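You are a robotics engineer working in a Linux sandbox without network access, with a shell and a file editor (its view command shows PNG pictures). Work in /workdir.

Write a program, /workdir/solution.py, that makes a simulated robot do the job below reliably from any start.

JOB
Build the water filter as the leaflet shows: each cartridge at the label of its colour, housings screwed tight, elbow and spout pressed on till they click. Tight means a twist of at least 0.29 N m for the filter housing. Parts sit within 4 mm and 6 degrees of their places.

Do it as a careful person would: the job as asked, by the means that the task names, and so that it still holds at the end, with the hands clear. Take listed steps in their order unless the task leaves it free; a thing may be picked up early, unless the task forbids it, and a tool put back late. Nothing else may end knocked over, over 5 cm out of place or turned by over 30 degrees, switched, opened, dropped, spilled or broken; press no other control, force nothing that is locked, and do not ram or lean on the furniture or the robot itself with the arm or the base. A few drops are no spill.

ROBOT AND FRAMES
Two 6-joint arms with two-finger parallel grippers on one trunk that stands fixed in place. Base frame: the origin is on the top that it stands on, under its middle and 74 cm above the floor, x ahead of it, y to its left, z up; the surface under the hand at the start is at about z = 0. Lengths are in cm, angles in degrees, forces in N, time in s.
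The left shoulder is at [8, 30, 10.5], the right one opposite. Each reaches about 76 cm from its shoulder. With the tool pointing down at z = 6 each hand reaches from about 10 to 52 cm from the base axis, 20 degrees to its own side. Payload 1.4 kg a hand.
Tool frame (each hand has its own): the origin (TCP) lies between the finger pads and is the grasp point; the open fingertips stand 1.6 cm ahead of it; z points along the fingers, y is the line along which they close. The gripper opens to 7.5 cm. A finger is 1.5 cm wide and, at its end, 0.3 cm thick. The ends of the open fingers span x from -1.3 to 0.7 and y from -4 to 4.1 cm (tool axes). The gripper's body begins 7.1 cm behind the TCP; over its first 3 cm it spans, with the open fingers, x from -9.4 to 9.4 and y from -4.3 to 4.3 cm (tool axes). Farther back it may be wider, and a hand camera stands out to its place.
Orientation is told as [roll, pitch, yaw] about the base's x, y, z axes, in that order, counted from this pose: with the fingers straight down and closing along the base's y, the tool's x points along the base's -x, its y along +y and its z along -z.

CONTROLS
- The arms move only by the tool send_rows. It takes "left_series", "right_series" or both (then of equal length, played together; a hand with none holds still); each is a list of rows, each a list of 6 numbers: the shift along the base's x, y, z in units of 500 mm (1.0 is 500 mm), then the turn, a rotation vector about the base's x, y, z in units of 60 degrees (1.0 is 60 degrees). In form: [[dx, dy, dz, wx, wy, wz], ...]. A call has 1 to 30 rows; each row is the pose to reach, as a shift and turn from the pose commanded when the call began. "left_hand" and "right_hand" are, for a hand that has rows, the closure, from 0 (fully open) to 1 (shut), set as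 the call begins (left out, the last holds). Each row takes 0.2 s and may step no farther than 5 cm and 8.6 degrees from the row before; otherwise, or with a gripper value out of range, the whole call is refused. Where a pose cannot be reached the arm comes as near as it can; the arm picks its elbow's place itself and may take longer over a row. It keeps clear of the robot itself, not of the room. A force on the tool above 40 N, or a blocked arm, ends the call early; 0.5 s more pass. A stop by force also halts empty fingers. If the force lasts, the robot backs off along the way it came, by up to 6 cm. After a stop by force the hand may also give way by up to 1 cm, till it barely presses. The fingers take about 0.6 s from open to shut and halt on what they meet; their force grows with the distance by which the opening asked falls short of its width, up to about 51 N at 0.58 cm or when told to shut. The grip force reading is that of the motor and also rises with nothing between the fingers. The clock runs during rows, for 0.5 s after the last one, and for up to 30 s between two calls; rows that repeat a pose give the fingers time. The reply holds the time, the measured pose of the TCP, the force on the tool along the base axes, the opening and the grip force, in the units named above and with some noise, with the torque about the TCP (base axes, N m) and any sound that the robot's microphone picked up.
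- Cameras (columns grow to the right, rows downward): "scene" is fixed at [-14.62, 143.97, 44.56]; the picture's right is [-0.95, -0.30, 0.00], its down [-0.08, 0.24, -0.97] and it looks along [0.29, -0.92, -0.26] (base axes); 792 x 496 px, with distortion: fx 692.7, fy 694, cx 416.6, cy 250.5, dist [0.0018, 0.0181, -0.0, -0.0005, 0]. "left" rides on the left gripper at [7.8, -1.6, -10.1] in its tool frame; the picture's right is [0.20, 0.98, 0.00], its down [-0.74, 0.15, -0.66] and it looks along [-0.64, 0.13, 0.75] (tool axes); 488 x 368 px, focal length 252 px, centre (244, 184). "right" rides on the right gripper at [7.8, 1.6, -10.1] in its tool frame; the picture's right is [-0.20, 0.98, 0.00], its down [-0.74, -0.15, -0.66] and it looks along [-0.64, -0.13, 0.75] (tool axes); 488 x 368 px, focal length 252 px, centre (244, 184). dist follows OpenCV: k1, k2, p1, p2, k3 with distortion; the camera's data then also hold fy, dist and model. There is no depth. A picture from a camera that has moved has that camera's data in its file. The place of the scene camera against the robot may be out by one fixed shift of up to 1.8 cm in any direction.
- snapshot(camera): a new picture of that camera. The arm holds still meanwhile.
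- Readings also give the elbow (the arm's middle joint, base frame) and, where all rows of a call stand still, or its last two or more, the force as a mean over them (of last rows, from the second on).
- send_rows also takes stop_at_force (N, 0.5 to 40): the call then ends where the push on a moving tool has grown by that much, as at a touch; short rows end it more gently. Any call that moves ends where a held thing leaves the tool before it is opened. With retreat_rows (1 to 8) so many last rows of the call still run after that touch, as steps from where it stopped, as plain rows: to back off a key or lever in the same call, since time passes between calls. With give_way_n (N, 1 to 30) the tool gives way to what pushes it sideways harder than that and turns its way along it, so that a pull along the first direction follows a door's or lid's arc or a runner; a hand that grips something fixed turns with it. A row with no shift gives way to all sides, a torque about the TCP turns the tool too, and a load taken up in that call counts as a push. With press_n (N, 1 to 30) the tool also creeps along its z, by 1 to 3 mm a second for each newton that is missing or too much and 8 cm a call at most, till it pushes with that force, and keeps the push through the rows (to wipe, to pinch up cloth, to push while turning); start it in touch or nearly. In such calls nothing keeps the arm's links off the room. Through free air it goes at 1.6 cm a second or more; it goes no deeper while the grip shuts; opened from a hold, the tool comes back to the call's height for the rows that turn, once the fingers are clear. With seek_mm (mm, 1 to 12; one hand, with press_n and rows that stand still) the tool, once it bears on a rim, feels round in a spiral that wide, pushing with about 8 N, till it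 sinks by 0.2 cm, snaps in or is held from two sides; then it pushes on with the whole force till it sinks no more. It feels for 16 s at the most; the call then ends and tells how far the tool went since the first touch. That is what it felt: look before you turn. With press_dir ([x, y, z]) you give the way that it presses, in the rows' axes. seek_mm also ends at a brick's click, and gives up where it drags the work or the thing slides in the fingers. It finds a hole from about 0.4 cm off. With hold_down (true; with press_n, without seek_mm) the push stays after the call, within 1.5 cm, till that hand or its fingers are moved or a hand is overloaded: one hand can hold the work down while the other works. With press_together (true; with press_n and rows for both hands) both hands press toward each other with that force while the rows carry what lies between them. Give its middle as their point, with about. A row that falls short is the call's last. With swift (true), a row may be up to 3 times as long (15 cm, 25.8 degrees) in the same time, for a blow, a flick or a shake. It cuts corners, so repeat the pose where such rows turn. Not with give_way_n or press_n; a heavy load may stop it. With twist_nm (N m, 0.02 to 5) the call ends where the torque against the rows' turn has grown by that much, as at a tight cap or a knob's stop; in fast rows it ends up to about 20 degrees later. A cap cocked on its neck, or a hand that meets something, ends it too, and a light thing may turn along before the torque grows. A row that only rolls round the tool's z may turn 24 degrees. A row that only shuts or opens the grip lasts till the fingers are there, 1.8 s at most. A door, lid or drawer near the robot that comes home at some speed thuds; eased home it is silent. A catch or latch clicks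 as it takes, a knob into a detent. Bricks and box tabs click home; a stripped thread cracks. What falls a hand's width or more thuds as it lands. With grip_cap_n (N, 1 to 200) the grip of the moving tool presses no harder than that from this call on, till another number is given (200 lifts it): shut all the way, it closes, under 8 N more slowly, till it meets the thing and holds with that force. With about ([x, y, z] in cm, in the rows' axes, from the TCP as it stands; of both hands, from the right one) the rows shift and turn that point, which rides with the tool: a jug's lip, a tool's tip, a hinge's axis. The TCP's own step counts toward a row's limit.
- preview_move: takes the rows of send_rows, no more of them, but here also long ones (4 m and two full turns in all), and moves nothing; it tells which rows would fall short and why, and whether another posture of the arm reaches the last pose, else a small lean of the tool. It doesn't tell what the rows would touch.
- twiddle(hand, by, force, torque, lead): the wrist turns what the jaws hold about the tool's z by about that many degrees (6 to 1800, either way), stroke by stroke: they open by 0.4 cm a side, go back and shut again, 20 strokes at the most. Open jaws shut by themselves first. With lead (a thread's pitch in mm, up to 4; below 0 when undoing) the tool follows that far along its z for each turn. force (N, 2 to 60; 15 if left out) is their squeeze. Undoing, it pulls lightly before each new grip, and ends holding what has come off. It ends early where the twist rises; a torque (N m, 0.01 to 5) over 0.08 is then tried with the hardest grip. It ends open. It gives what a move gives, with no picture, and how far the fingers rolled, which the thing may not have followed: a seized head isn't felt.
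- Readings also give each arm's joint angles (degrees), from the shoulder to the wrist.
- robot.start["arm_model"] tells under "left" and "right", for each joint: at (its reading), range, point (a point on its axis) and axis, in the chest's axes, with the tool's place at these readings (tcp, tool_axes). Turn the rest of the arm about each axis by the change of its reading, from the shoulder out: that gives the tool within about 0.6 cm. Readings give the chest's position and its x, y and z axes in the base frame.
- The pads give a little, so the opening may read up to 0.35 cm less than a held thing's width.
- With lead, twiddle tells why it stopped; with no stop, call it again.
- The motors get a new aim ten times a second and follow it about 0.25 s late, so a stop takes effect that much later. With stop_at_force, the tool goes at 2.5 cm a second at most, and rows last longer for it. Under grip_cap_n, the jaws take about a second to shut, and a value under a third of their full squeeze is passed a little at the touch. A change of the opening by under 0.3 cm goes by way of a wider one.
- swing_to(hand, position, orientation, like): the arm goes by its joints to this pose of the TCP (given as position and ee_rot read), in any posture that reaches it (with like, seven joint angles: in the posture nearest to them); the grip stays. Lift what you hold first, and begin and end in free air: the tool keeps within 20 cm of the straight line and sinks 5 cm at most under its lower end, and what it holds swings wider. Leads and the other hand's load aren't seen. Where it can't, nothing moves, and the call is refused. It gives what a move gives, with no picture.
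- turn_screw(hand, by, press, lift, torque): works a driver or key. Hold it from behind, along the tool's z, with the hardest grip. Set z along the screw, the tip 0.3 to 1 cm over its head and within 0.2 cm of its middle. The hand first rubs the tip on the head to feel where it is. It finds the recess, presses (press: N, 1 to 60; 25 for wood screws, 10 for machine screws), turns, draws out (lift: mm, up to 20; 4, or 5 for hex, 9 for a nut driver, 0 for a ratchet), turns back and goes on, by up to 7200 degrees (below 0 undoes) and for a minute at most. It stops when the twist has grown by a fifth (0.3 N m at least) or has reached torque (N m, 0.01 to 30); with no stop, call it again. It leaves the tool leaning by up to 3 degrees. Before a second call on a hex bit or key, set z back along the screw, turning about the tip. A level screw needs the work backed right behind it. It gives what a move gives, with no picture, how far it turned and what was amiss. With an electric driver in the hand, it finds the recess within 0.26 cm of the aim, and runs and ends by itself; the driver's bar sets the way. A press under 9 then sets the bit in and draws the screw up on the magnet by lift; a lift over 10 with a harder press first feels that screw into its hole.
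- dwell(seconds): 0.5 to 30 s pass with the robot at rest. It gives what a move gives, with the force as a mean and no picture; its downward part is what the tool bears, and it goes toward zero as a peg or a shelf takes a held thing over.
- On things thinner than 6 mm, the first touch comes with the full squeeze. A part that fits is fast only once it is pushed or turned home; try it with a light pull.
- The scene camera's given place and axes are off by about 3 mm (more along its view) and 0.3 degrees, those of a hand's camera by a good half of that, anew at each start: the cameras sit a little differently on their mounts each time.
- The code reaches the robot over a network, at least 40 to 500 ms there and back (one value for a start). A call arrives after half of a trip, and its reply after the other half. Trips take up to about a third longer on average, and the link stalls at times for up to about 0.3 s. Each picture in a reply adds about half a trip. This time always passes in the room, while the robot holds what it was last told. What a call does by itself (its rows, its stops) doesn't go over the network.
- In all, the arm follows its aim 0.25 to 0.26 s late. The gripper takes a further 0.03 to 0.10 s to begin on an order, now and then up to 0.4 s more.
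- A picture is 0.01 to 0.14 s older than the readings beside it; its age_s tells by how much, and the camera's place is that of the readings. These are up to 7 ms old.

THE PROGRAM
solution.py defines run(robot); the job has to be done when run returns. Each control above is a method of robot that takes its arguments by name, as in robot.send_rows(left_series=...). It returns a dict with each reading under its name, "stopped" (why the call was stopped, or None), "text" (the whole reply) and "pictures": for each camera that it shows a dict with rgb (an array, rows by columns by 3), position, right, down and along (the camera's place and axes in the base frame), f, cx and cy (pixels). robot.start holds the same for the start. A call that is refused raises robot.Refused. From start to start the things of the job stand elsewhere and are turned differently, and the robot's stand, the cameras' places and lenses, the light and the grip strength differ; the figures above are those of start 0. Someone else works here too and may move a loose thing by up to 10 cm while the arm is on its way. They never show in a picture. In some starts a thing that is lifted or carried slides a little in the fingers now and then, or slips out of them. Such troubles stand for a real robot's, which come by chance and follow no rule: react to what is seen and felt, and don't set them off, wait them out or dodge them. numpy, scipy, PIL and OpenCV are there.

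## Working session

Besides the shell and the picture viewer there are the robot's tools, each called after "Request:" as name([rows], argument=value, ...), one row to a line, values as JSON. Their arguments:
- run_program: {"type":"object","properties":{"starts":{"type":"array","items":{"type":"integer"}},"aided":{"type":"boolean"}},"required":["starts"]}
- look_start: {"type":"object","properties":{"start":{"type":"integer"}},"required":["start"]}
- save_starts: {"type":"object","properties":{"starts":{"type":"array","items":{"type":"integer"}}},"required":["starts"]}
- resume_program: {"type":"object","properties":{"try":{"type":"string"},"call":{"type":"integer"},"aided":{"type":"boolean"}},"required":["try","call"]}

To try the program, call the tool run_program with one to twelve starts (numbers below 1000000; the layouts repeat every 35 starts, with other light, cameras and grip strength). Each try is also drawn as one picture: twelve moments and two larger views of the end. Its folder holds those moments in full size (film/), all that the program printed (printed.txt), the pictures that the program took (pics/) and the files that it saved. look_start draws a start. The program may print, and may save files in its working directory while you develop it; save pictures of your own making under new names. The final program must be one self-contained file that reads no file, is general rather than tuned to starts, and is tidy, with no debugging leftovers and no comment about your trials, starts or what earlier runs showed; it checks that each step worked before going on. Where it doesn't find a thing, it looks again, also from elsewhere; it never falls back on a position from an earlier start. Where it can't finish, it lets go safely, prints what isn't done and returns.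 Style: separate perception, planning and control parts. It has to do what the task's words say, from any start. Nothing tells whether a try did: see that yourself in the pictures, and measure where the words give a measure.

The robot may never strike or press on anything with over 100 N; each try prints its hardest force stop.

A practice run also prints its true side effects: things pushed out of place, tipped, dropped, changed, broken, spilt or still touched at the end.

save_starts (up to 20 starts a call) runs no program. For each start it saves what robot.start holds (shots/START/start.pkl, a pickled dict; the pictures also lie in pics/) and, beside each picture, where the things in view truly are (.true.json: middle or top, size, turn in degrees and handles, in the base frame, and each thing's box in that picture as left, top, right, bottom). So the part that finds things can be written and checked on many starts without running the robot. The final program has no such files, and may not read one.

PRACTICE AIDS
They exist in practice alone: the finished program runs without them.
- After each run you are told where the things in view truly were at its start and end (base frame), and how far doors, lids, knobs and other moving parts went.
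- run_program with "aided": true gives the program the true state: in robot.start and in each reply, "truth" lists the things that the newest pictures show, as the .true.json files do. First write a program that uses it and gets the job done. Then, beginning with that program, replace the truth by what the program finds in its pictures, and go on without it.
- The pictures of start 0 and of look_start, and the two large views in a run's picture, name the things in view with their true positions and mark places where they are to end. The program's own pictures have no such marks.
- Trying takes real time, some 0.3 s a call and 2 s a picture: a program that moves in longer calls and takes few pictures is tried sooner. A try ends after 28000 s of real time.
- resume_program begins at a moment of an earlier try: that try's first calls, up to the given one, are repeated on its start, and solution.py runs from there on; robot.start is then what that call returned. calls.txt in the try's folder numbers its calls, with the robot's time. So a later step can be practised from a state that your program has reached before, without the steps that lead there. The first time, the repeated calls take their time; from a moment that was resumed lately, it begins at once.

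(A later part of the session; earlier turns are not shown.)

```bash
cd /workdir && cat src/d_parts.py src/e_world.py
```

```text
from c2_atlas import *
# ======================================================================================
# The things of the job. A part's frame lies in the middle of its foot, with z up its axis.
# ======================================================================================


@dataclass(eq=False)
class Kind:
    name: str
    radius: float
    height: float
    contours: list
    solids: list
    round: bool = True
    may_lie: bool = False
    clarity: float = 1.0  # the share of its contours that shows at best
    squeezed: float = 1.0  # the least share of its width that it keeps between the fingers
    play: tuple = (0.3, 0.25, 0.08, 1.0, 2.0, 3.0)  # by how much it may shift and turn there from picture to picture

    def held_contours(self, opening):
        """Between the fingers a soft part is squeezed, and a white one lies in their shade."""
        if not self.round:
            return [replace(contour, contrast=None) for contour in self.contours]
        share = np.clip((opening + 0.12) / (2 * self.radius), self.squeezed, 1)
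        return self.contours if share == 1 else [Squeezed(c, share, c.contrast) for c in self.contours]


BOARD_TOP, REST_TOP = 0.7, 1.42
SEAL_RESTS, WASHER_RESTS = grid((-10.0, -0.5, 9.0), [23.5]), grid([9.5], (-7.5, 0.0, 7.5))
BOSSES, BOSS_TOP, SPIGOT_TOP = (-8.4, 0.0, 8.4), 1.72, 3.65
INLET, OUTLET, PORT_TOP, STEM_TOP = -14.3, 14.3, 0.22, 1.9
MANIFOLD_DEPTH = 3.2
LABELS = [grid((x - 3.37, x + 3.37), (-4.68, -3.32), [0.02]) for x in BOSSES]


def board_kind():
    """The drying board with its rests for seals and washers; its frame lies on the table under its middle."""
    corners = rounded_rectangle(15.5, 41.0, 2.0, BOARD_TOP)
    order = cv2.convexHull(corners[:, :2].astype(np.float32), returnPoints=False)[:, 0]
    solids = [block([-15.5, -41, -100], [15.5, 41, BOARD_TOP], 2.0)]
    for rests, half in ((SEAL_RESTS, 3.4), (WASHER_RESTS, 1.8)):
        solids += [block([x - half, y - 0.6, -2], [x + half, y + 0.6, REST_TOP]) for x, y in rests]
    border = Border(polyline(corners[np.append(order, order[0])], 0.7), BLUER, 0.3)
    return Kind("board", 41.0, BOARD_TOP, [border], solids, round=False)


def easel_kind():
    """The leaflet on its stand; its frame lies in the middle of the card's lower edge."""
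    lean = turn(Y, 29)
    card = Silhouette(carry(lean, grid([0], np.linspace(-21, 21, 15), np.linspace(0.2, 30, 11))), LIGHTER)
    solids = [block([-0.7, -21.5, 0], [2, 21.5, 31]).moved(lean), block([4, -21.5, 0], [20, 21.5, 6])]
    return Kind("easel", 21.0, 27.0, [card], solids, round=False)


def manifold_kind():
    """Its frame lies in the middle of its top face; x runs from IN to OUT, and the labels lie toward -y."""
    body = []
    for inset, z in ((0.27, 0), (0.08, -0.08), (0, -0.27), (0, -2.8)):
        body += [rounded_rectangle(16.5 - inset, 5.2 - inset, 1.8 - inset, z),
                 grid(np.linspace(-14, 14, 15), (inset - 5.2, 5.2 - inset), [z])]
    bosses = [lathe([(2.38, 0), (2.38, 1.57), (2.23, BOSS_TOP)], (x, 0)) for x in BOSSES]
    pegs = [lathe([(0.535, BOSS_TOP), (0.535, 3.41), (0.33, 3.62)], (x, 0)) for x in BOSSES]
    pegs += [lathe([(0.455, PORT_TOP), (0.455, 1.74), (0.335, 1.89)], (x, 0)) for x in (INLET, OUTLET)]
    ports = [lathe([(1.2, 0), (1.2, PORT_TOP)], (x, 0)) for x in (INLET, OUTLET)]
    upright = tuple(bosses + pegs)
    contours = [Silhouette(np.vstack(body), LIGHTER, 0.5, upright)]
    contours += [Silhouette(c, DARKER, 1.0, tuple(u for u in upright if u is not c)) for c in bosses + ports]
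    contours += [Silhouette(c, contrast, 1.0, upright) for c, contrast in zip(LABELS, (YELLOWER, DARKER, YELLOWER))]
    contours += [Silhouette(c, None, 0.4) for c in pegs]
    solids = [block([-16.5, -5.2, -MANIFOLD_DEPTH], [16.5, 5.2, 0], 1.8)]
    solids += [post(2.38, 0, BOSS_TOP, x) for x in BOSSES] + [post(0.54, 0, SPIGOT_TOP, x) for x in BOSSES]
    solids += [post(0.46, 0, STEM_TOP, x) for x in (INLET, OUTLET)]
    return Kind("manifold", 17.0, SPIGOT_TOP, contours, solids, round=False)


def seal_kind():
    ring = circle(2.7, 0.25, count=10)
    return Kind("seal", 2.9, 0.5, [Tube(circle(2.645, 0.25), 0.26, DARKER)],
                [rod(a, b, 0.3) for a, b in zip(ring, np.roll(ring, 1, 0))], squeezed=0.5)


def washer_kind():
    contours = [Silhouette(lathe([(1.26, 0), (1.39, 0.13), (1.39, 0.33), (1.26, 0.46)]), REDDER),
                Rim(0.62, 0.43, (-1, 0), (1, 0), REDDER, 0.3)]
    return Kind("washer", 1.4, 0.45, contours, [post(1.4, 0, 0.45)])


def cartridge_kind(colour, contrast):
    contours = [Silhouette(lathe([(1.84, 0), (1.9, 0.06), (1.9, 7.94), (1.84, 8)]))]
    for end, out in ((0.0, -1), (8.0, 1)):
        contours += [Rim(1.9, end - 0.74 * out, (0, out), (1, 0), contrast),
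                     Rim(1.84, end, (1, 0), (0, out), contrast, 0.5), Rim(0.64, end, (1, 0), (0, out), DARKER, 0.3)]
    return Kind(f"{colour} cartridge", 1.9, 8.0, contours, [post(1.9, 0, 8)], may_lie=True)


def cap_kind():
    return Kind("cap", 2.3, 1.8, [Silhouette(lathe([(2.275, 0.04), (2.275, 1.24), (1.85, 1.72)]), GREENER)],
                [post(2.3, 0, 1.8)])


def housing_kind():
    """It is clear, so its blue foot and ribs show from inside as well."""
    ribs, outside, inside = (lathe([(2.85, 8.8), (2.85, 10.7)]),), 0.5 * BLUER + 0.15 * DARKER, 0.7 * (BLUER + DARKER)
    contours = [Tube(polyline([1.6 * Z, 8.6 * Z], 0.35), 2.85, None, 0.5),
                Rim(2.78, 0.08, (1, -1), (1, 0), outside), Rim(2.78, 1.32, (0, 1), (1, 0), outside),
                Rim(2.78, 8.74, (0, -1), (1, 0), outside), Rim(2.78, 10.62, (0, 1), (1, 0), outside),
                Rim(2.77, -0.1, (-1, -1), (-1, 0), inside, 0.4, ribs),
                Rim(2.77, 1.38, (1, 1), (-1, 0), inside, 0.5, ribs), Rim(2.76, 10.61, (1, 1), (-1, 0.3), inside, 0.4)]
    return Kind("housing", 2.85, 11.4, contours, [post(2.85, 0, 11.4)], may_lie=True, clarity=0.75)


def elbow_kind():
    """Its side port points along -x."""
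    sideways = shift([0, 0, 2.35]) @ turn(Y, -90)
    flange, body = lathe([(1.17, 0), (1.17, 0.5)]), lathe([(0.96, 0.5), (0.96, 3.0), (0.6, 3.38)])
    port = carry(sideways, lathe([(0.77, 0.5), (0.77, 2.05)]))
    collet = carry(sideways, lathe([(0.61, 2.05), (0.61, 2.31)]))
    contours = [Rim(1.17, 0.5, (1, -1), (0.2, 1), LIGHTER, 0.5, (body, port, collet)),
                Rim(1.14, 0.05, (1, -1), (1, 0), None, 0.4, (port, collet)),
                Silhouette(body, LIGHTER, 1.0, (flange, port, collet)),
                Silhouette(port, LIGHTER, 1.0, (flange, body, collet)),
                Placed(Rim(0.61, 2.31, (1, 0), (-1, 0.4)), sideways, BLUER, 0.4),
                Placed(Rim(0.63, 2.05, (1, -1), (1, 0.4)), sideways, BLUER, 0.25),
                Placed(Rim(0.61, 2.31, (0, 1), (0.5, -1)), sideways, BLUER, 0.2, (body, port))]
    return Kind("elbow", 1.2, 3.4, contours, [post(1.15, 0, 3.4), rod([0, 0, 2.35], [-2.3, 0, 2.35], 0.8)], round=False)


def spout_kind():
    """Its neck bends toward -y."""
    neck = np.insert([(0, 4.2), (0, 9.45), (-0.43, 10.82), (-1.42, 11.84), (-2.8, 12.14), (-4.27, 12.0),
                      (-5.44, 10.97), (-5.62, 9.45), (-5.8, 8.3)], 0, 0, 1)
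    flange, hub = lathe([(1.91, 0), (1.91, 0.08), (1.25, 0.9)]), lathe([(1.25, 0.9), (1.25, 2.75), (0.62, 3.62)])
    contours = [Tube(polyline(neck, 0.4), 0.36), Silhouette(flange, LIGHTER, 1.0, (hub,)),
                Silhouette(hub, None, 0.5, (flange, lathe([(0.4, 3), (0.4, 10)])))]
    bones = np.vstack([[0, 0, 3], neck[1::2], [0, -5.8, 7.7]])
    solids = [post(1.9, 0, 0.9), post(1.3, 0, 3.6)] + [rod(a, b, 0.7) for a, b in itertools.pairwise(bones)]
    return Kind("spout", 1.9, 12.7, contours, solids, round=False, clarity=0.9, play=(0.4, 0.25, 0.02, 1.0, 3.0, 0.2))


BOARD, EASEL, MANIFOLD, SEAL, WASHER = board_kind(), easel_kind(), manifold_kind(), seal_kind(), washer_kind()
CAP, HOUSING, ELBOW, SPOUT = cap_kind(), housing_kind(), elbow_kind(), spout_kind()
RINGS = (SEAL, WASHER)
CARTRIDGES = (cartridge_kind("cream", YELLOWER), cartridge_kind("black", DARKER), cartridge_kind("orange", YELLOWER))


THREAD_PITCH, TIGHT_FOOT = 0.25, 0.5


@dataclass(eq=False)
class Step:
    """A part's seat on the manifold, how far above it the part begins to slide on, and how far the step has got."""
    kind: Kind
    place: str
    seat: np.ndarray
    entry: float
    part: object = None
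    clicked: bool = False
    tight: bool = False

    @property
    def done(self):
        return self.part is not None and (self.tight or self.kind is not HOUSING)


def leaflet():
    """The stages of the leaflet in their order, each a list of steps that may be taken in any order."""
    def row(kinds, foot, top):
        return [Step(kind, f"station {i + 1}", shift([x, 0, foot]), top - foot)
                for i, (kind, x) in enumerate(zip(kinds, BOSSES))]

    return [row(3 * [SEAL], 0.0, BOSS_TOP), row(3 * [WASHER], 1.78, SPIGOT_TOP), row(CARTRIDGES, 2.26, SPIGOT_TOP),
            row(3 * [CAP], 9.5, 10.3), row(3 * [HOUSING], 1.15, 11.3),
            [Step(ELBOW, "IN", shift([INLET, 0, 0.3]), STEM_TOP - 0.3)],
            [Step(SPOUT, "OUT", shift([OUTLET, 0, 0.3]), STEM_TOP - 0.3)]]
from d_parts import *
# ======================================================================================
# Perception 3: what is known of the workplace
# ======================================================================================


TALLEST = 14.5  # no loose thing stands higher


class Setback(Exception):
    """Something didn't go as planned."""


@dataclass(eq=False)
class Thing:
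    """A thing and what it rests on: a landmark of its own, the manifold or an arm."""
    kind: Kind
    host: object
    seat: np.ndarray = field(default_factory=lambda: np.eye(4))

    @property
    def pose(self):
        return self.host.pose @ self.seat

    @property
    def middle(self):
        return place_of(self.pose @ shift(Z * self.kind.height / 2))

    def solids(self):
        pose = self.pose
        return [solid.moved(pose) for solid in self.kind.solids]

    def rest_on(self, host, pose):
        self.host, self.seat = host, inverse(host.pose) @ pose


def leash(kind, pose, spread):
    """A tether that also keeps a round thing from spinning, which no picture would show."""
    return tether(pose, spread) + np.diag([0, 0, 0, 0, 0, 100.0 * kind.round])


def adrift(kind, pose):
    """A landmark for a thing of which it isn't known what it rests on."""
    return Landmark(pose, pose, leash(kind, pose, [2, 2, 0.4, 8, 8, 20]))


class World:
    def __init__(self, arms):
        self.arms = arms
        self.atlas = Atlas(arms)
        self.board = None
        self.easel = None
        self.manifold = None
        self.things = []
        self.uncharted = [block([-200, -200, 0], [200, 200, TALLEST])]  # where things may stand unseen
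        self.as_laid_out = True  # no part can have fallen yet
        self.lost_at = None
        self.glimpsed_at = None  # where a missing thing has shown, but not well enough
        self.casts = {}  # the board's hue in each hand's camera
        self.stages = leaflet()
        self.steps = [step for stage in self.stages for step in stage]

    def open_steps(self):
        """What is left of the first stage that isn't done."""
        left = ([step for step in stage if not step.done] for stage in self.stages)
        return next(filter(None, left), [])

    def missing(self):
        """The kind of each thing whose place isn't known."""
        needed = Counter([MANIFOLD] + [step.kind for step in self.steps])
        return list((needed - Counter(thing.kind for thing in self.things)).elements())

    def lose(self, thing):
        self.things.remove(thing)
        self.lost_at = thing.middle
        self.uncharted = [post(14, 0, min(thing.kind.height + 2, TALLEST)).moved(shift(thing.middle * [1, 1, 0]))]

    def load(self, arm):
        return next((thing for thing in self.things if thing.host is arm), None)

    def loose(self, kind=None):
        return [thing for thing in self.things
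                if isinstance(thing.host, Landmark) and thing is not self.manifold and kind in (None, thing.kind)]

    def fixtures(self):
        """The walls, the table's edges and the leaflet on its stand, which lie round the board, and the robot's stand."""
        room = [block([37.5, -200, 0], [80, 200, 200]), block([-200, -100, 0], [200, -58.5, 200]),
                block([-200, 60, 0], [200, 200, 5])]
        easels = [self.easel.pose] if self.easel else self.board.pose @ shift(grid([18.5], (-7, 7), [0]))
        return ([solid.moved(self.board.pose) for solid in room] + stand_solids(self.arms)
                + [solid.moved(pose) for solid in EASEL.solids for pose in easels])

    def furniture(self):
        known = self.board.solids() + self.fixtures() if self.board else stand_solids(self.arms)
        return [block([-200, -200, -20], [200, 200, 0])] + known + self.uncharted

    def floor(self, points):
        """The height of the table, the board or one of its rests under each point."""
        heights = np.zeros(points.shape[:-1])
        for solid, top in zip(self.board.solids(), [BOARD_TOP] + 6 * [REST_TOP]):
            heights[solid.distance(points * [1, 1, 0]) < 0] = top
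        return heights

    def over_manifold(self, points):
        """Which points lie on or above the manifold's top face."""
        return self.manifold.solids()[0].distance(points * [1, 1, 0] + Z * (self.manifold.pose[2, 3] - 1.5)) < 0

    def rests(self, kind, pose, doubt=0.4):
        """How a part that stands at about this pose may rest: on the board, leaning on its edge, or on the table."""
        below = place_of(pose) * [1, 1, 0] - 50 * Z
        beyond, *probes = self.board.solids()[0].distance(below + 0.01 * np.array([0 * Z, X, Y, Z]))
        upright = shift(place_of(pose) * [1, 1, 0]) @ swing(axis_of(pose), Z) @ turn(turn_of(pose))
        poses = []
        if beyond < doubt:
            heights = self.floor(below + lathe([(0.3, 0), (kind.radius / 2, 0)])).reshape(2, -1).clip(BOARD_TOP)
            poses += [shift(Z * height) @ upright for height in sorted({heights[0].min(), heights.max()})]
        if -doubt < beyond < kind.radius + doubt:
            sine = min(BOARD_TOP / (kind.radius + np.clip(beyond, 0, kind.radius)), 0.5)
            lean = turn(np.cross(Z, unit(probes - beyond)), np.degrees(np.arcsin(sine)))
            poses.append(shift(Z * kind.radius * sine) @ about(place_of(upright), lean) @ upright)
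        return poses + [upright] * int(beyond > kind.radius - doubt)

    def landmark(self, kind, pose):
        """A landmark for a thing seen at this pose. Where the ground tells its height and tilt, they are kept to."""
        if kind is MANIFOLD or kind.may_lie and lying(pose):
            up, feet, rise = Z, grid((-16, 16), (-5, 5), [0]), MANIFOLD_DEPTH
            if lying(pose):
                up, feet, rise = axis_of(pose) * [1, 1, 0], grid([0], [0], np.arange(-0.5, kind.height + 1)), kind.radius
            level = about(place_of(pose), swing(axis_of(pose), up)) @ pose
            heights = self.floor(carry(level, feet))
            level[2, 3] = heights[0] + rise
            rests = [] if np.ptp(heights) else [level]
        else:
            rests = self.rests(kind, pose)
        rest = min(rests, default=None,
                   key=lambda rest: angle_between(axis_of(rest), axis_of(pose)) + 3 * abs(rest[2, 3] - pose[2, 3]))
        if rest is None or pose[2, 3] > rest[2, 3] + 1.0 or angle_between(axis_of(rest), axis_of(pose)) > 12:
            return adrift(kind, pose)
        height, tilt = (0.2, 4) if len(rests) > 1 else (0.1, 1.5) if 0.6 < rest[2, 2] < 0.999 else (0.04, 0.3)
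        return Landmark(pose, rest, leash(kind, rest, [2, 2, height, tilt, tilt, 20]))

    def view(self, picture, arm=None):
        """The view of a picture just taken, with what the robot hides in it."""
        view = View(picture, arm)
        others = [other for other in self.arms if other is not arm]
        solids = stand_solids(self.arms) + [solid for other in others for solid in other.solids(other.joints)]
        view.blocked = view.cover([solid.cloud() for solid in solids + (arm.solids(arm.joints)[:1] if arm else [])])
        view.blocked |= view.cover([piece for each in self.arms for piece in each.gripper()], 5)
        return view

    def hidden_by_load(self, view):
        load = self.load(view.arm)
        tool = view.arm.tool(view.joints)
        return view.cover([solid.moved(tool @ load.seat).cloud() for solid in load.kind.solids] if load else [], 3)

    def hidden(self, view, target):
        """The mask of what other things may hide of the target."""
        def covers(thing):
            if target in (self.manifold, self.board) or thing.host is view.arm:
                return True
            if thing is self.manifold and (target.host is view.arm or self.over_manifold(target.middle)):
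                return False
            offset = thing.middle - target.middle
            if norm(offset[:2]) < 1.5:
                outer = thing.kind is HOUSING or target.kind is not HOUSING and offset[2] > 0
                return outer and target.host is not view.arm
            nearer = norm((thing.middle - view.eye)[:2]) < norm((target.middle - view.eye)[:2])
            return nearer and 2 * offset[2] + thing.kind.height + target.kind.height > 0

        mask = view.cover([solid.cloud() for thing in self.things if thing is not target and covers(thing)
                           for solid in thing.solids()], 3)
        if target.kind is SEAL and target.host is self.manifold:
            mask |= view.cover([carry(target.pose, circle(2.38, BOSS_TOP))])
        return mask
```

```bash
cd /workdir && cat src/h_plan.py
```

```text
from g2_find import *
# ======================================================================================
# Planning
# ======================================================================================

PARKED = np.array([0.0, -45.0, 100.0, 5.0, 0.0, 0.0])
LIFT = 2.5  # a part is raised and lowered straight by so much
HOVERS = (2.0, 1.6, 1.2)  # and brought to so far above where it begins to slide on, as high as the arm can


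@dataclass(eq=False)
class Grasp:
    pose: np.ndarray  # of the tool, in the part's frame
    width: float
    cost: float
    exact: bool = True  # fit to mount the part, not only to put it elsewhere
    drop: float = 0.0  # fingertips that reach below the part have to let it go so far above its seat
    standoff: float = 5.0  # the fingers come in along their own direction from so far away
    flat: bool = False  # the pads turn the part till its x lies along their closing line

    @property
    def opening(self):
        return min(self.width + 1.6, FULL_OPENING - 0.1)


def pinch(height, tilt, pad, azimuth=0.0, aside=(0.0, 0.0)):
    """The tool pose that puts a point between the pads (tool x, z) on the part's axis, the tool leaning by 'tilt'."""
    return shift([*aside, height]) @ turn(Z, azimuth) @ turn(Y, -tilt) @ DOWN @ shift([-pad[0], 0, -pad[1]])


def tip_grasps(width, middle, lowest, tilts, cost=0.0):
    """Grasps of a flat part at height 'middle', in which the fingertips reach down to 'lowest'."""
    grasps = []
    for tilt in tilts:
        beyond = (middle - lowest - 0.3 * np.sin(np.radians(abs(tilt)))) / np.cos(np.radians(tilt))
        pad = (0.35 * np.sign(tilt), 1.6 - beyond)
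        grasps.append(Grasp(pinch(middle, tilt, pad), width, cost + abs(tilt) / 15, drop=max(0.0, 0.1 - lowest)))
    return grasps


def barrel_grasps(kind, easy_tilt):
    """Grasps of a tall round part: near its top end and, to stand it up, from the side."""
    top, width = kind.height - 1.55, 2 * kind.radius
    grasps = [Grasp(pinch(top, tilt, (-0.3, 0.2)), width, tilt / easy_tilt + 3 * (tilt > 45))
              for tilt in (0, 12, 24, 35, 45, 57)]
    grasps += [Grasp(pinch(top + 0.6, tilt, (0.65, 0.7)), width, 6, exact=False, standoff=3.2)
               for tilt in (-10, -20, -30, -40)]
    return grasps + [Grasp(pinch(height, way * tilt, (0, 0.6)), width, 4, exact=False)
                     for height, way, tilt in grid((top, kind.height * 0.62), (-1, 1), range(45, 121, 15))]


def elbow_grasps():
    across = [Grasp(pinch(2.35, tilt, (0, 0.6), azimuth), 1.9, abs(tilt) / 30 + 3 * (tilt > 20))
              for tilt, azimuth in grid((-30, -20, -10, 0, 15, 30, 40), (0, 180))]
    return across + [Grasp(pinch(2.35, tilt, (0, 0.6), azimuth, (-0.68, 0)), 3.3, 3, exact=False)
                     for tilt, azimuth in grid((0, 15, 30, 45, 60), (-90, 90))]


def spout_grasps():
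    neck = [Grasp(pinch(10.2, tilt, (-0.2, 0.2), azimuth, (0, -0.2)), 0.8, abs(tilt) / 30, standoff=3.5, flat=True)
            for tilt, azimuth in grid(range(-40, 46, 10), (-90, 90))]
    riser = [Grasp(pinch(7.8, 58, (0, 0.7), azimuth), 0.8, 8, standoff=3.5) for azimuth in range(-150, -29, 20)]
    low = [Grasp(pinch(height, tilt, (0, 0.7), np.sign(tilt) * azimuth), 0.8, 4, exact=False)
           for height, tilt, azimuth in grid((5.0, 7.5), (58, 72, -50), range(-180, 1, 30))]
    return neck + riser + low


RING_TILTS = (0, 10, 20, 30, 40)
GRASPS = {SEAL: tip_grasps(5.8, 0.25, -0.4, RING_TILTS) + tip_grasps(5.8, 0.25, 0.02, RING_TILTS, 8),
          WASHER: tip_grasps(2.8, 0.22, -0.4, RING_TILTS) + tip_grasps(2.8, 0.22, 0.02, RING_TILTS, 8),
          CAP: tip_grasps(4.6, 0.9, 0.25, range(-18, 46, 9)), HOUSING: barrel_grasps(HOUSING, 25),
          ELBOW: elbow_grasps(), SPOUT: spout_grasps(), **{kind: barrel_grasps(kind, 15) for kind in CARTRIDGES}}


@dataclass
class Holds:
    """For each arm and grasp: the cost of holding a thing at some place, and the best of its like poses there."""
    costs: np.ndarray
    poses: np.ndarray


@dataclass
class Move:
    """An arm, its grasp, and a thing's pose where it is taken and where it is left: in a step's seat, or loose."""
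    thing: Thing
    arm: Arm
    grasp: Grasp
    source: np.ndarray
    target: np.ndarray
    cost: float
    step: Step = None


def joint_distance(a, b):
    return norm((a - b) * [1, 1, 0.8, 0.5, 0.5, 0.4])


def cheapest(moves):
    return min((move for move in moves if move and np.isfinite(move.cost)), key=lambda move: move.cost, default=None)


def alike(kind, pose):
    """The poses in which a part would look and serve the same. The fingers can also right a tall one that leans."""
    if not kind.round:
        return pose[None]
    poses = pose @ turn(Z, np.arange(0, 360, 15) + heading(pose[2]))
    if kind in CARTRIDGES and lying(pose):
        return np.vstack([poses, poses @ about(Z * kind.height / 2, turn(X, 180))])
    if kind.may_lie and 8 < angle_between(axis_of(pose), Z) < 30:
        righting = turn(X, -np.degrees(np.arctan2(poses[:, 2, 1], poses[:, 2, 2])))
        return np.vstack([poses, poses @ about(Z * (kind.height - 1.5), righting)])
    return poses


def ways(tools, standoff, rise):
    """For each tool pose: itself, and the poses on its way in and on its way up."""
    return np.stack([tools, tools @ shift(-Z * standoff / 2), tools @ shift(-Z * standoff),
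                     shift(Z * rise / 2) @ tools, shift(Z * rise) @ tools], -3)


def next_aim(sight_line, catches):
    """Where beside its seat to aim a part next, given each earlier aim and the place at which the part then caught.

    A picture tells least along its line of sight; the height of the catches tells how far it has erred there.
    """
    if not catches:
        return np.zeros(2)
    aims, places = map(np.array, zip(*catches))
    slope, height = norm(sight_line[:2]) / max(sight_line[2], 1.0), np.median(places[:, 2])
    centre = [height * slope / (1 + (0.35 * slope) ** 2) * (abs(height) < 0.8), 0]
    offsets = grid(np.linspace(-1.2, 1.2, 61), np.linspace(-0.8, 0.8, 41))
    chances = (1 + norm(offsets / [np.clip(0.15 * slope, 0.13, 0.3), 0.09]) ** 2 / 2) ** -2
    spots = (offsets + centre) @ turn(Z, heading(sight_line))[:2, :2].T
    chances *= np.prod(1 - 0.85 * np.exp(-(norm(spots[:, None] - places[:, :2]) / 0.14) ** 4), 1)
    likeliest = spots[cv2.GaussianBlur(chances.reshape(61, 41), (0, 0), 2).argmax()]
    return likeliest - np.clip(np.sum(places[:, :2] - aims, 0) / (len(aims) + 1), -0.25, 0.25)


def screens(thing, eyes, points):
    """For each eye and each point: whether an upright thing stands between them."""
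    rays, top = eyes[:, None] - points, thing.middle + Z * thing.kind.height / 2 - points
    nearest = np.sum((rays * top)[..., :2], -1) / np.sum(rays[..., :2] ** 2, -1)
    return norm((np.clip(nearest, 0, top[:, 2] / rays[..., 2])[..., None] * rays - top)[..., :2]) < thing.kind.radius


class Planner:
    def __init__(self, world):
        self.world = world
        self.rng = np.random.default_rng(0)
        self.mishaps = {arm: [] for arm in world.arms}  # postures in which something went wrong

    # ---- What is clear and in reach ----

    def obstacles(self, arm, ignore=(), alone=False):
        """All that an arm must keep off; 'alone' counts on the other arm to be parked."""
        solids = self.world.furniture()
        for thing in self.world.things:
            if thing not in ignore and thing.host is not arm:
                solids += thing.solids()
        for other in self.world.arms:
            if other is not arm:
                joints = PARKED if alone else other.joints
                solids += other.solids(joints) + [block([-9.4, -6, -9], [1, 6, 1.6]).moved(other.tool(joints))]
        return solids

    def hand_balls(self, arm, opening):
        """The gripper and what it holds."""
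        load = self.world.load(arm)
        clouds = [solid.moved(load.seat).cloud()[::3] for solid in load.kind.solids] if load else []
        return np.vstack([gripper_balls(opening)] + [np.insert(cloud, 3, 0.2, 1) for cloud in clouds])

    def guard_gaps(self, arm, joints, hand, far=3.0):
        """For each posture and each ball of the arm: its distance from where the robot would refuse to go."""
        gaps = ball_gaps(*arm.balls(joints, hand, 0 * arm.errors), guarded_solids(arm, self.world.arms), far)
        gaps[:, 0] = arm.camera_gap(joints)
        return gaps

    def gaps(self, arm, joints, hand, solids, far=3.0):
        """For each posture and each ball of the arm: its distance from the nearest solid or guarded zone."""
        centres, radii = arm.balls(joints, hand)
        return np.minimum(ball_gaps(centres, radii, solids, far), self.guard_gaps(arm, joints, hand, far)), radii

    def room(self, arm, joints, hand, solids):
        """How far each posture keeps from all solids; minus infinity if it is out of reach."""
        return np.where(arm.slack(joints) > -3, self.gaps(arm, joints, hand, solids)[0].min(1), -np.inf)

    def posture_costs(self, arm, tools, hand, solids):
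        """The cost of each series of tool poses (series x poses); infinite if one is out of reach or not clear."""
        costs = np.full(len(tools), np.inf)
        able = np.flatnonzero(arm.slack(arm.reach(tools[:, 0])) > 0)
        if len(able):
            joints = arm.reach(tools[able])
            fine = (arm.slack(joints).min(1) > -2.5) & (self.gaps(arm, joints[:, 0], hand, solids, 0.1)[0].min(1) > 0)
            able, joints = able[fine], joints[fine]
        if len(able):
            gaps, radii = self.gaps(arm, joints.reshape(-1, 6), hand, solids)
            gaps = gaps.reshape(len(able), -1, len(radii)).min(1)
            tight = np.clip(1 - gaps / (0.3 + 0.5 * radii), 0, 1)[:, radii > 0.5].max(1)
            yaw, _, elbow, _, lean, roll = joints[:, 0].T
            stretch = np.maximum(0, 60 - elbow) / 20 + (roll / 110) ** 2 + (lean / 60) ** 2 + (yaw / 100) ** 6
            strain = np.interp(arm.slack(joints).min(1), [-2.5, 0, 3], [4, 1, 0])
            strain += np.interp(self.guard_gaps(arm, joints[:, 0], hand).min(1), [0, 1.2], [8, 0])
            unlucky = sum(np.exp(-(joint_distance(joints[:, 0], other) / 35) ** 2) for other in self.mishaps[arm])
            costs[able] = np.where(gaps.min(1) > 0, 3 * tight + stretch + strain + 3 * unlucky, np.inf)
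        return costs

    def holds(self, thing, pose, ignore=(), rise=LIFT, leaving=True):
        grasps, poses = GRASPS[thing.kind], alike(thing.kind, pose)
        tools = np.array([ways(shift(Z * grasp.drop * leaving) @ poses @ grasp.pose, grasp.standoff, rise)
                          for grasp in grasps])
        squeezed = 1 if leaving or self.world.over_manifold(thing.middle) else thing.kind.squeezed
        slant = np.abs(tools[:, :, 0, 2, 1])
        costs = np.full((len(self.world.arms), *slant.shape), np.inf)
        for arm, own in zip(self.world.arms, costs):
            solids = self.obstacles(arm, (thing, *ignore), alone=True)
            for width, opening in {(grasp.width, grasp.opening) for grasp in grasps}:
                chosen = np.array([[grasp.width == width] for grasp in grasps]) & (slant < 0.55)
                if chosen.any():
                    hand = np.vstack([gripper_balls(opening), gripper_balls(width * squeezed)])
                    own[chosen] = self.posture_costs(arm, tools[chosen], hand, solids) + 4 * slant[chosen]
        costs += 17 * norm(np.cross(axis_of(poses), axis_of(pose)))
        return Holds(costs.min(2), poses[costs.argmin(2)])

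    # ---- Which thing goes where next, and by which grasp ----

    def link(self, thing, source, target, step=None):
        """The best move between two holds."""
        grasps = GRASPS[thing.kind]
        costs = source.costs + target.costs + [grasp.cost if grasp.exact or not step else np.inf for grasp in grasps]
        a, g = np.unravel_index(costs.argmin(), costs.shape)
        return Move(thing, self.world.arms[a], grasps[g], source.poses[a, g], target.poses[a, g], costs[a, g], step)

    def shun(self, move):
        """From now on prefer other grasps to that of a move that went wrong."""
        pose = move.target if move.thing.host is move.arm else move.source
        self.mishaps[move.arm].append(move.arm.reach(pose @ move.grasp.pose))

    def at_source(self, thing, ignore=()):
        return self.holds(thing, thing.pose, ignore, leaving=False)

    def at_seat(self, thing, step, ignore=()):
        return self.holds(thing, self.world.manifold.pose @ step.seat, ignore, step.entry + HOVERS[-1])

    def next_move(self, steps):
        """A move that brings one of these steps nearer: straight to the seat, by a detour, or by making room."""
        pairs = [(thing, step) for step in steps for thing in self.world.loose(step.kind)]
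        stray = next((thing for thing, _ in pairs if self.world.over_manifold(thing.middle)), None)
        if stray:
            pairs = [pair for pair in pairs if pair[0] is stray]
            steps = sorted(steps, key=lambda step: norm(place_of(self.world.manifold.pose @ step.seat) - stray.middle))
        sources = {thing: self.at_source(thing) for thing in dict(pairs)}
        for step in steps:
            things = [thing for thing in sources if thing.kind is step.kind]
            seat = things and self.at_seat(things[0], step)
            move = cheapest(self.link(thing, sources[thing], seat, step) for thing in things)
            if move:
                return move.cost > 8 and self.detour(move.thing, step) or move
        for plan, (thing, step) in itertools.product((self.detour, self.clearing), pairs):
            move = plan(thing, step)
            if move:
                return move
        return None

    def free_spots(self, thing, radius, count, keep_off=()):
        """Places on even ground, clear of other things and in easy reach, where a thing can be put down."""
        world = self.world
        points = np.vstack([thing.middle * [1, 1, 0], grid(np.arange(14, 52, 2), np.arange(-64, 65, 2), [0])])
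        ground = world.floor(points[:, None] + lathe([(radius + 1, 0), (radius / 2, 0)]))
        points[:, 2] = ground[:, 0]
        solids = [solid for other in world.things if other is not thing for solid in other.solids()]
        room = np.min([solid.distance(points + 2 * Z) for solid in (*solids, *world.fixtures(), *keep_off)], 0) - radius
        ranges = np.sort([norm((points - arm.base)[:, :2]) for arm in world.arms], 0)
        costs = np.maximum(9 - room, 0) + np.abs(ranges[0] - 30) / 4 + ranges[1] / 15 + norm(points - thing.middle) / 20
        costs[(room < 2.5) | (np.ptp(ground, axis=1) > 0)] = np.inf
        spots = []
        while len(spots) < count and np.isfinite(costs.min()):
            spots.append(points[costs.argmin()])
            costs[norm(points - spots[-1]) < 9] = np.inf
        return spots

    def stops(self, thing, keep_off=()):
        """Batches of poses in which a thing could be put down on its way, the simplest first."""
        kind = thing.kind
        for spot in self.free_spots(thing, kind.radius, 8, keep_off):
            yield shift(spot) @ turn(Z, [0] if kind.round else np.arange(0, 360, 30))
        if lying(thing.pose):
            laid = shift(-thing.middle * [1, 1, 0] - Z * self.world.floor(thing.middle)) @ thing.pose
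            for spot in self.free_spots(thing, kind.height / 2, 4, keep_off):
                yield shift(spot) @ turn(Z, np.arange(0, 180 if kind in CARTRIDGES else 360, 30)) @ laid

    def detour(self, thing, step, ignore=()):
        """The first move of the best way to a seat on which the thing may be put down and taken anew."""
        nodes = [self.at_source(thing, ignore), self.at_seat(thing, step, ignore)]
        if any(np.isinf(node.costs).all() for node in nodes):
            return None
        for count, poses in enumerate(self.stops(thing)):
            nodes += [self.holds(thing, pose) for pose in poses]
            links = [[self.link(thing, a, b, step if b is nodes[1] else None) for b in nodes] for a in nodes]
            costs = np.array([[link.cost + 3 for link in row] for row in links])
            following = dijkstra(costs.T, indices=1, return_predecessors=True)[1][0]
            if following > 0 and count > 1:
                return links[0][following]
        return None

    def clearing(self, thing, step):
        """A move that takes another loose thing out of the way of this one."""
        others = sorted((other for other in self.world.loose() if other is not thing),
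                        key=lambda other: norm(other.middle - thing.middle) - other.kind.height)
        for ignore in [[other] for other in others[:3]] + [others]:
            wish = self.detour(thing, step, ignore)
            if not wish:
                continue
            tools = ways(np.array([wish.source, wish.target]) @ wish.grasp.pose, wish.grasp.standoff, LIFT)
            joints, hand = wish.arm.reach(tools.reshape(-1, 4, 4)), gripper_balls(wish.grasp.opening)
            needed = [post(4, 0, 20).moved(shift(point * [1, 1, 0]))
                      for point in carry(tools[:, 0], [[0, 0, 0], [8, 0, -14], [-5, 0, -18]]).reshape(-1, 3)]
            for other in ignore:
                if self.room(wish.arm, joints, hand, other.solids()).min() < 0:
                    source = self.at_source(other)
                    move = cheapest(self.link(other, source, self.holds(other, pose))
                                    for poses in self.stops(other, needed) for pose in poses)
                    if move:
                        return move
        return None

    def strokes(self, housing):
        """An arm, a grasp, the first and last angle of a long clockwise stroke round a housing, and one to come in at."""
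        angles = np.arange(720, 0, -10.0)
        best = (np.inf,)
        for arm, grasp in itertools.product(self.world.arms, GRASPS[HOUSING]):
            if not grasp.exact:
                continue
            solids = self.obstacles(arm, [housing], alone=True)
            tools = housing.pose @ turn(Z, angles[:36]) @ grasp.pose
            heights = shift([0 * Z, 0.5 * Z, -Z]) @ tools[:, None]
            costs = self.posture_costs(arm, heights, gripper_balls(grasp.width + 1.2), solids)
            doors = self.posture_costs(arm, tools[:, None] @ shift([-2 * Z, -4 * Z]), gripper_balls(7), solids)
            for length in range(3, 18):
                spans = np.lib.stride_tricks.sliding_window_view(np.tile([costs, doors], 2), length + 1, 1)
                means = spans[0].mean(1) + spans[1].min(1)
                first = means.argmin()
                cost = means[first] + grasp.cost + 50 / length
                if cost < best[0]:
                    best = (cost, arm, grasp, *angles[[first, first + length, first + spans[1, first].argmin()]])
        if np.isinf(best[0]):
            raise Setback("no hand can turn the housing")
        return best[1:]

    # ---- Ways through free air ----

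    def lead_in(self, arm, tool, grasp):
        """The posture farthest back along the fingers from which the hand can come straight in."""
        joints = arm.reach(tool @ shift(-Z * np.linspace(grasp.standoff, 12, 8)[:, None]))
        joints = arm.within(joints[:max(1, leading(arm.slack(joints) > -3))])
        rooms = self.room(arm, joints, gripper_balls(grasp.opening), self.obstacles(arm))
        return joints[max(0, leading(rooms >= min(rooms[0] - 0.1, 1.5)) - 1)]

    def route(self, arm, goal, opening):
        """Postures that lead the arm to a goal: up, across and down. A load is carried no higher than it has to be."""
        solids, hand = self.obstacles(arm), self.hand_balls(arm, opening)

        def room(joints):
            return self.room(arm, joints, hand, solids)

        def raised(joints, height):
            tool = arm.tool(joints)
            rise = min(height - carry(tool, hand[:, :3])[:, 2].min(), norm(place_of(arm.pose - arm.tool(goal))[:2]))
            if rise < 1:
                return joints[None]
            way = arm.reach(shift(np.linspace(0, rise, 9)[:, None] * Z) @ tool)
            way[1:, 3] = arm.within(way[1:], -1)[:, 3]
            rooms = room(way)
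            return way[:max(1, leading(rooms >= min(rooms[0] - 0.1, 1.5)))]

        tries = [(9.5, 2.5, 0), (13, 2.5, 0)] if self.world.load(arm) else []
        for height, margin, count in tries + [(17, 2.5, 60), (17, 1.5, 120), (17, 0.6, 250)]:
            up, down = raised(arm.joints, height), raised(goal, height)[::-1]
            across = self.connect(arm, up[-1], down[0], room, margin, count)
            if across is not None:
                return np.vstack([up, across, down])
        raise Setback("no clear way for the arm")

    def connect(self, arm, start, goal, room, margin, count):
        """The shortest chain of random postures from start to goal that keeps a margin, or None."""
        ends = np.array([start, goal])
        end_rooms, end_places = room(ends), place_of(arm.tool(ends))

        def free(joints):
            away = norm(place_of(arm.tool(joints))[:, None] - end_places)
            return room(joints) >= np.minimum(margin, (end_rooms - 0.3 + 0.06 * margin * away).min(1))

        if free(polyline(ends, 3.0)).all():
            return ends
        if not count:
            return None
        nodes = start + self.rng.uniform(-0.2, 1.2, (count, 1)).clip(0, 1) * (goal - start)
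        nodes += self.rng.uniform(0.15, 1, (count, 1)) * self.rng.normal([0, -25, 5, 0, 0, 0], 20, (count, 6))
        nodes = arm.within(nodes.clip(Arm.LOW, Arm.HIGH))
        nodes = np.vstack([ends, nodes[free(nodes)]])
        lengths = joint_distance(nodes[:, None], nodes) + 3
        checked = set()
        while len(checked) < 2 * count:
            previous = dijkstra(lengths, indices=1, return_predecessors=True)[1]
            if previous[0] < 0:
                break
            chain = [0]
            while chain[-1] != 1:
                chain.append(previous[chain[-1]])
            for edge in set(itertools.pairwise(chain)) - checked:
                checked.add(edge)
                if not free(polyline(nodes[list(edge)], 3.0)).all():
                    lengths[edge] = lengths[edge[::-1]] = np.inf
                    break
            else:
                return nodes[chain]
        return None

    # ---- Where to look from ----

    @staticmethod
    def visibility(view, joints, points, hidden=None):
        """How well the camera of a hand's view would show each point from each posture, from 0 to 1."""
        cameras = view.arm.tool(joints) @ view.arm.mount
        as_now = carry(view.pose @ inverse(cameras), points)
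        return view.shows(view.project(as_now), hidden) * np.clip((62 - norm(as_now - view.eye)) / 30, 0, 1)

    def vantage(self, view, tool, wanted):
        """The posture nearest to a tool pose from which a share of the manifold shows past the load and the parts."""
        arm, manifold = view.arm, self.world.manifold
        changes = grid(range(-15, 16, 3), range(-15, 16, 3), (-8, -4, 0, 3, 6), (0, 15, 30))
        joints = arm.reach(shift(changes[:, :3]) @ tool @ turn(Y, changes[:, 3]))
        able = (arm.slack(joints) > 0) | ~changes.any(1)
        changes, joints = changes[able], arm.within(joints[able], 1.2)
        points = carry(manifold.pose, grid(np.linspace(-16, 16, 17), (-5, -2, 2, 5), [0]))
        shown = self.visibility(view, joints, points, self.world.hidden_by_load(view))
        for thing in self.world.things:
            if thing.host is manifold:
                shown[screens(thing, place_of(arm.tool(joints) @ arm.mount), points)] = 0
        costs = norm(changes * [1, 1, 1, 0.4]) + 250 * wanted * np.maximum(0, wanted - shown.mean(1))
        hand, solids = self.hand_balls(arm, arm.opening), self.obstacles(arm)
        return next(joints[i] for i in np.argsort(costs)
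                    if not changes[i].any() or self.room(arm, joints[[i]], hand, solids)[0] > 2)

    def lookouts(self, views, count, focus=None, earlier=()):
        """For the arm of each view, postures that add most to earlier views of the table, or of a focus on it."""
        points = carry(self.world.board.pose, grid(np.arange(-36, 34, 4), np.arange(-52, 59, 4), [2.5]))
        points = points[np.min([solid.distance(points) for solid in self.world.fixtures()], 0) > 1]
        if focus is None:
            wanted = 1 / (1 + self.world.board.solids()[0].distance(points) / 10)
        else:
            wanted = np.exp(-(norm((points - focus)[:, :2]) / 14) ** 2)
        for view in earlier:
            wanted *= 1 - 0.6 * self.visibility(view, view.joints, points)
        postures = np.array([[yaw, shoulder, elbow, 84, lean, roll]
                             for yaw, lean, roll in grid(range(-84, 85, 14), (-20, 0, 20), range(-110, 111, 55))
                             for shoulder, elbow in ((-42, 120), (-25, 100), (-5, 85), (15, 62), (27, 50))])
        postures[:, 0] += self.rng.uniform(-5, 5)
        choices, chosen = {}, {view.arm: [] for view in views}
        for view in views:
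            solids = self.obstacles(view.arm, alone=True)
            clear = view.arm.within(postures)
            clear = clear[self.room(view.arm, clear, gripper_balls(0), solids) > 2.5]
            choices[view.arm] = clear, self.visibility(view, clear, points) * self.rng.uniform(0.9, 1, (len(clear), 1))
        for _, (arm, (clear, quality)) in itertools.product(range(count), choices.items()):
            novelty = np.min([joint_distance(clear, other) / 50 for other in chosen[arm]] + [np.ones(len(clear))], 0)
            best = np.argmax(quality @ wanted * novelty)
            chosen[arm].append(clear[best])
            wanted *= 1 - 0.6 * quality[best]
        return {arm: min(itertools.permutations(stops),
                         key=lambda order: joint_distance(np.array(order), [arm.joints, *order[:-1]]).sum())
                for arm, stops in chosen.items()}
```

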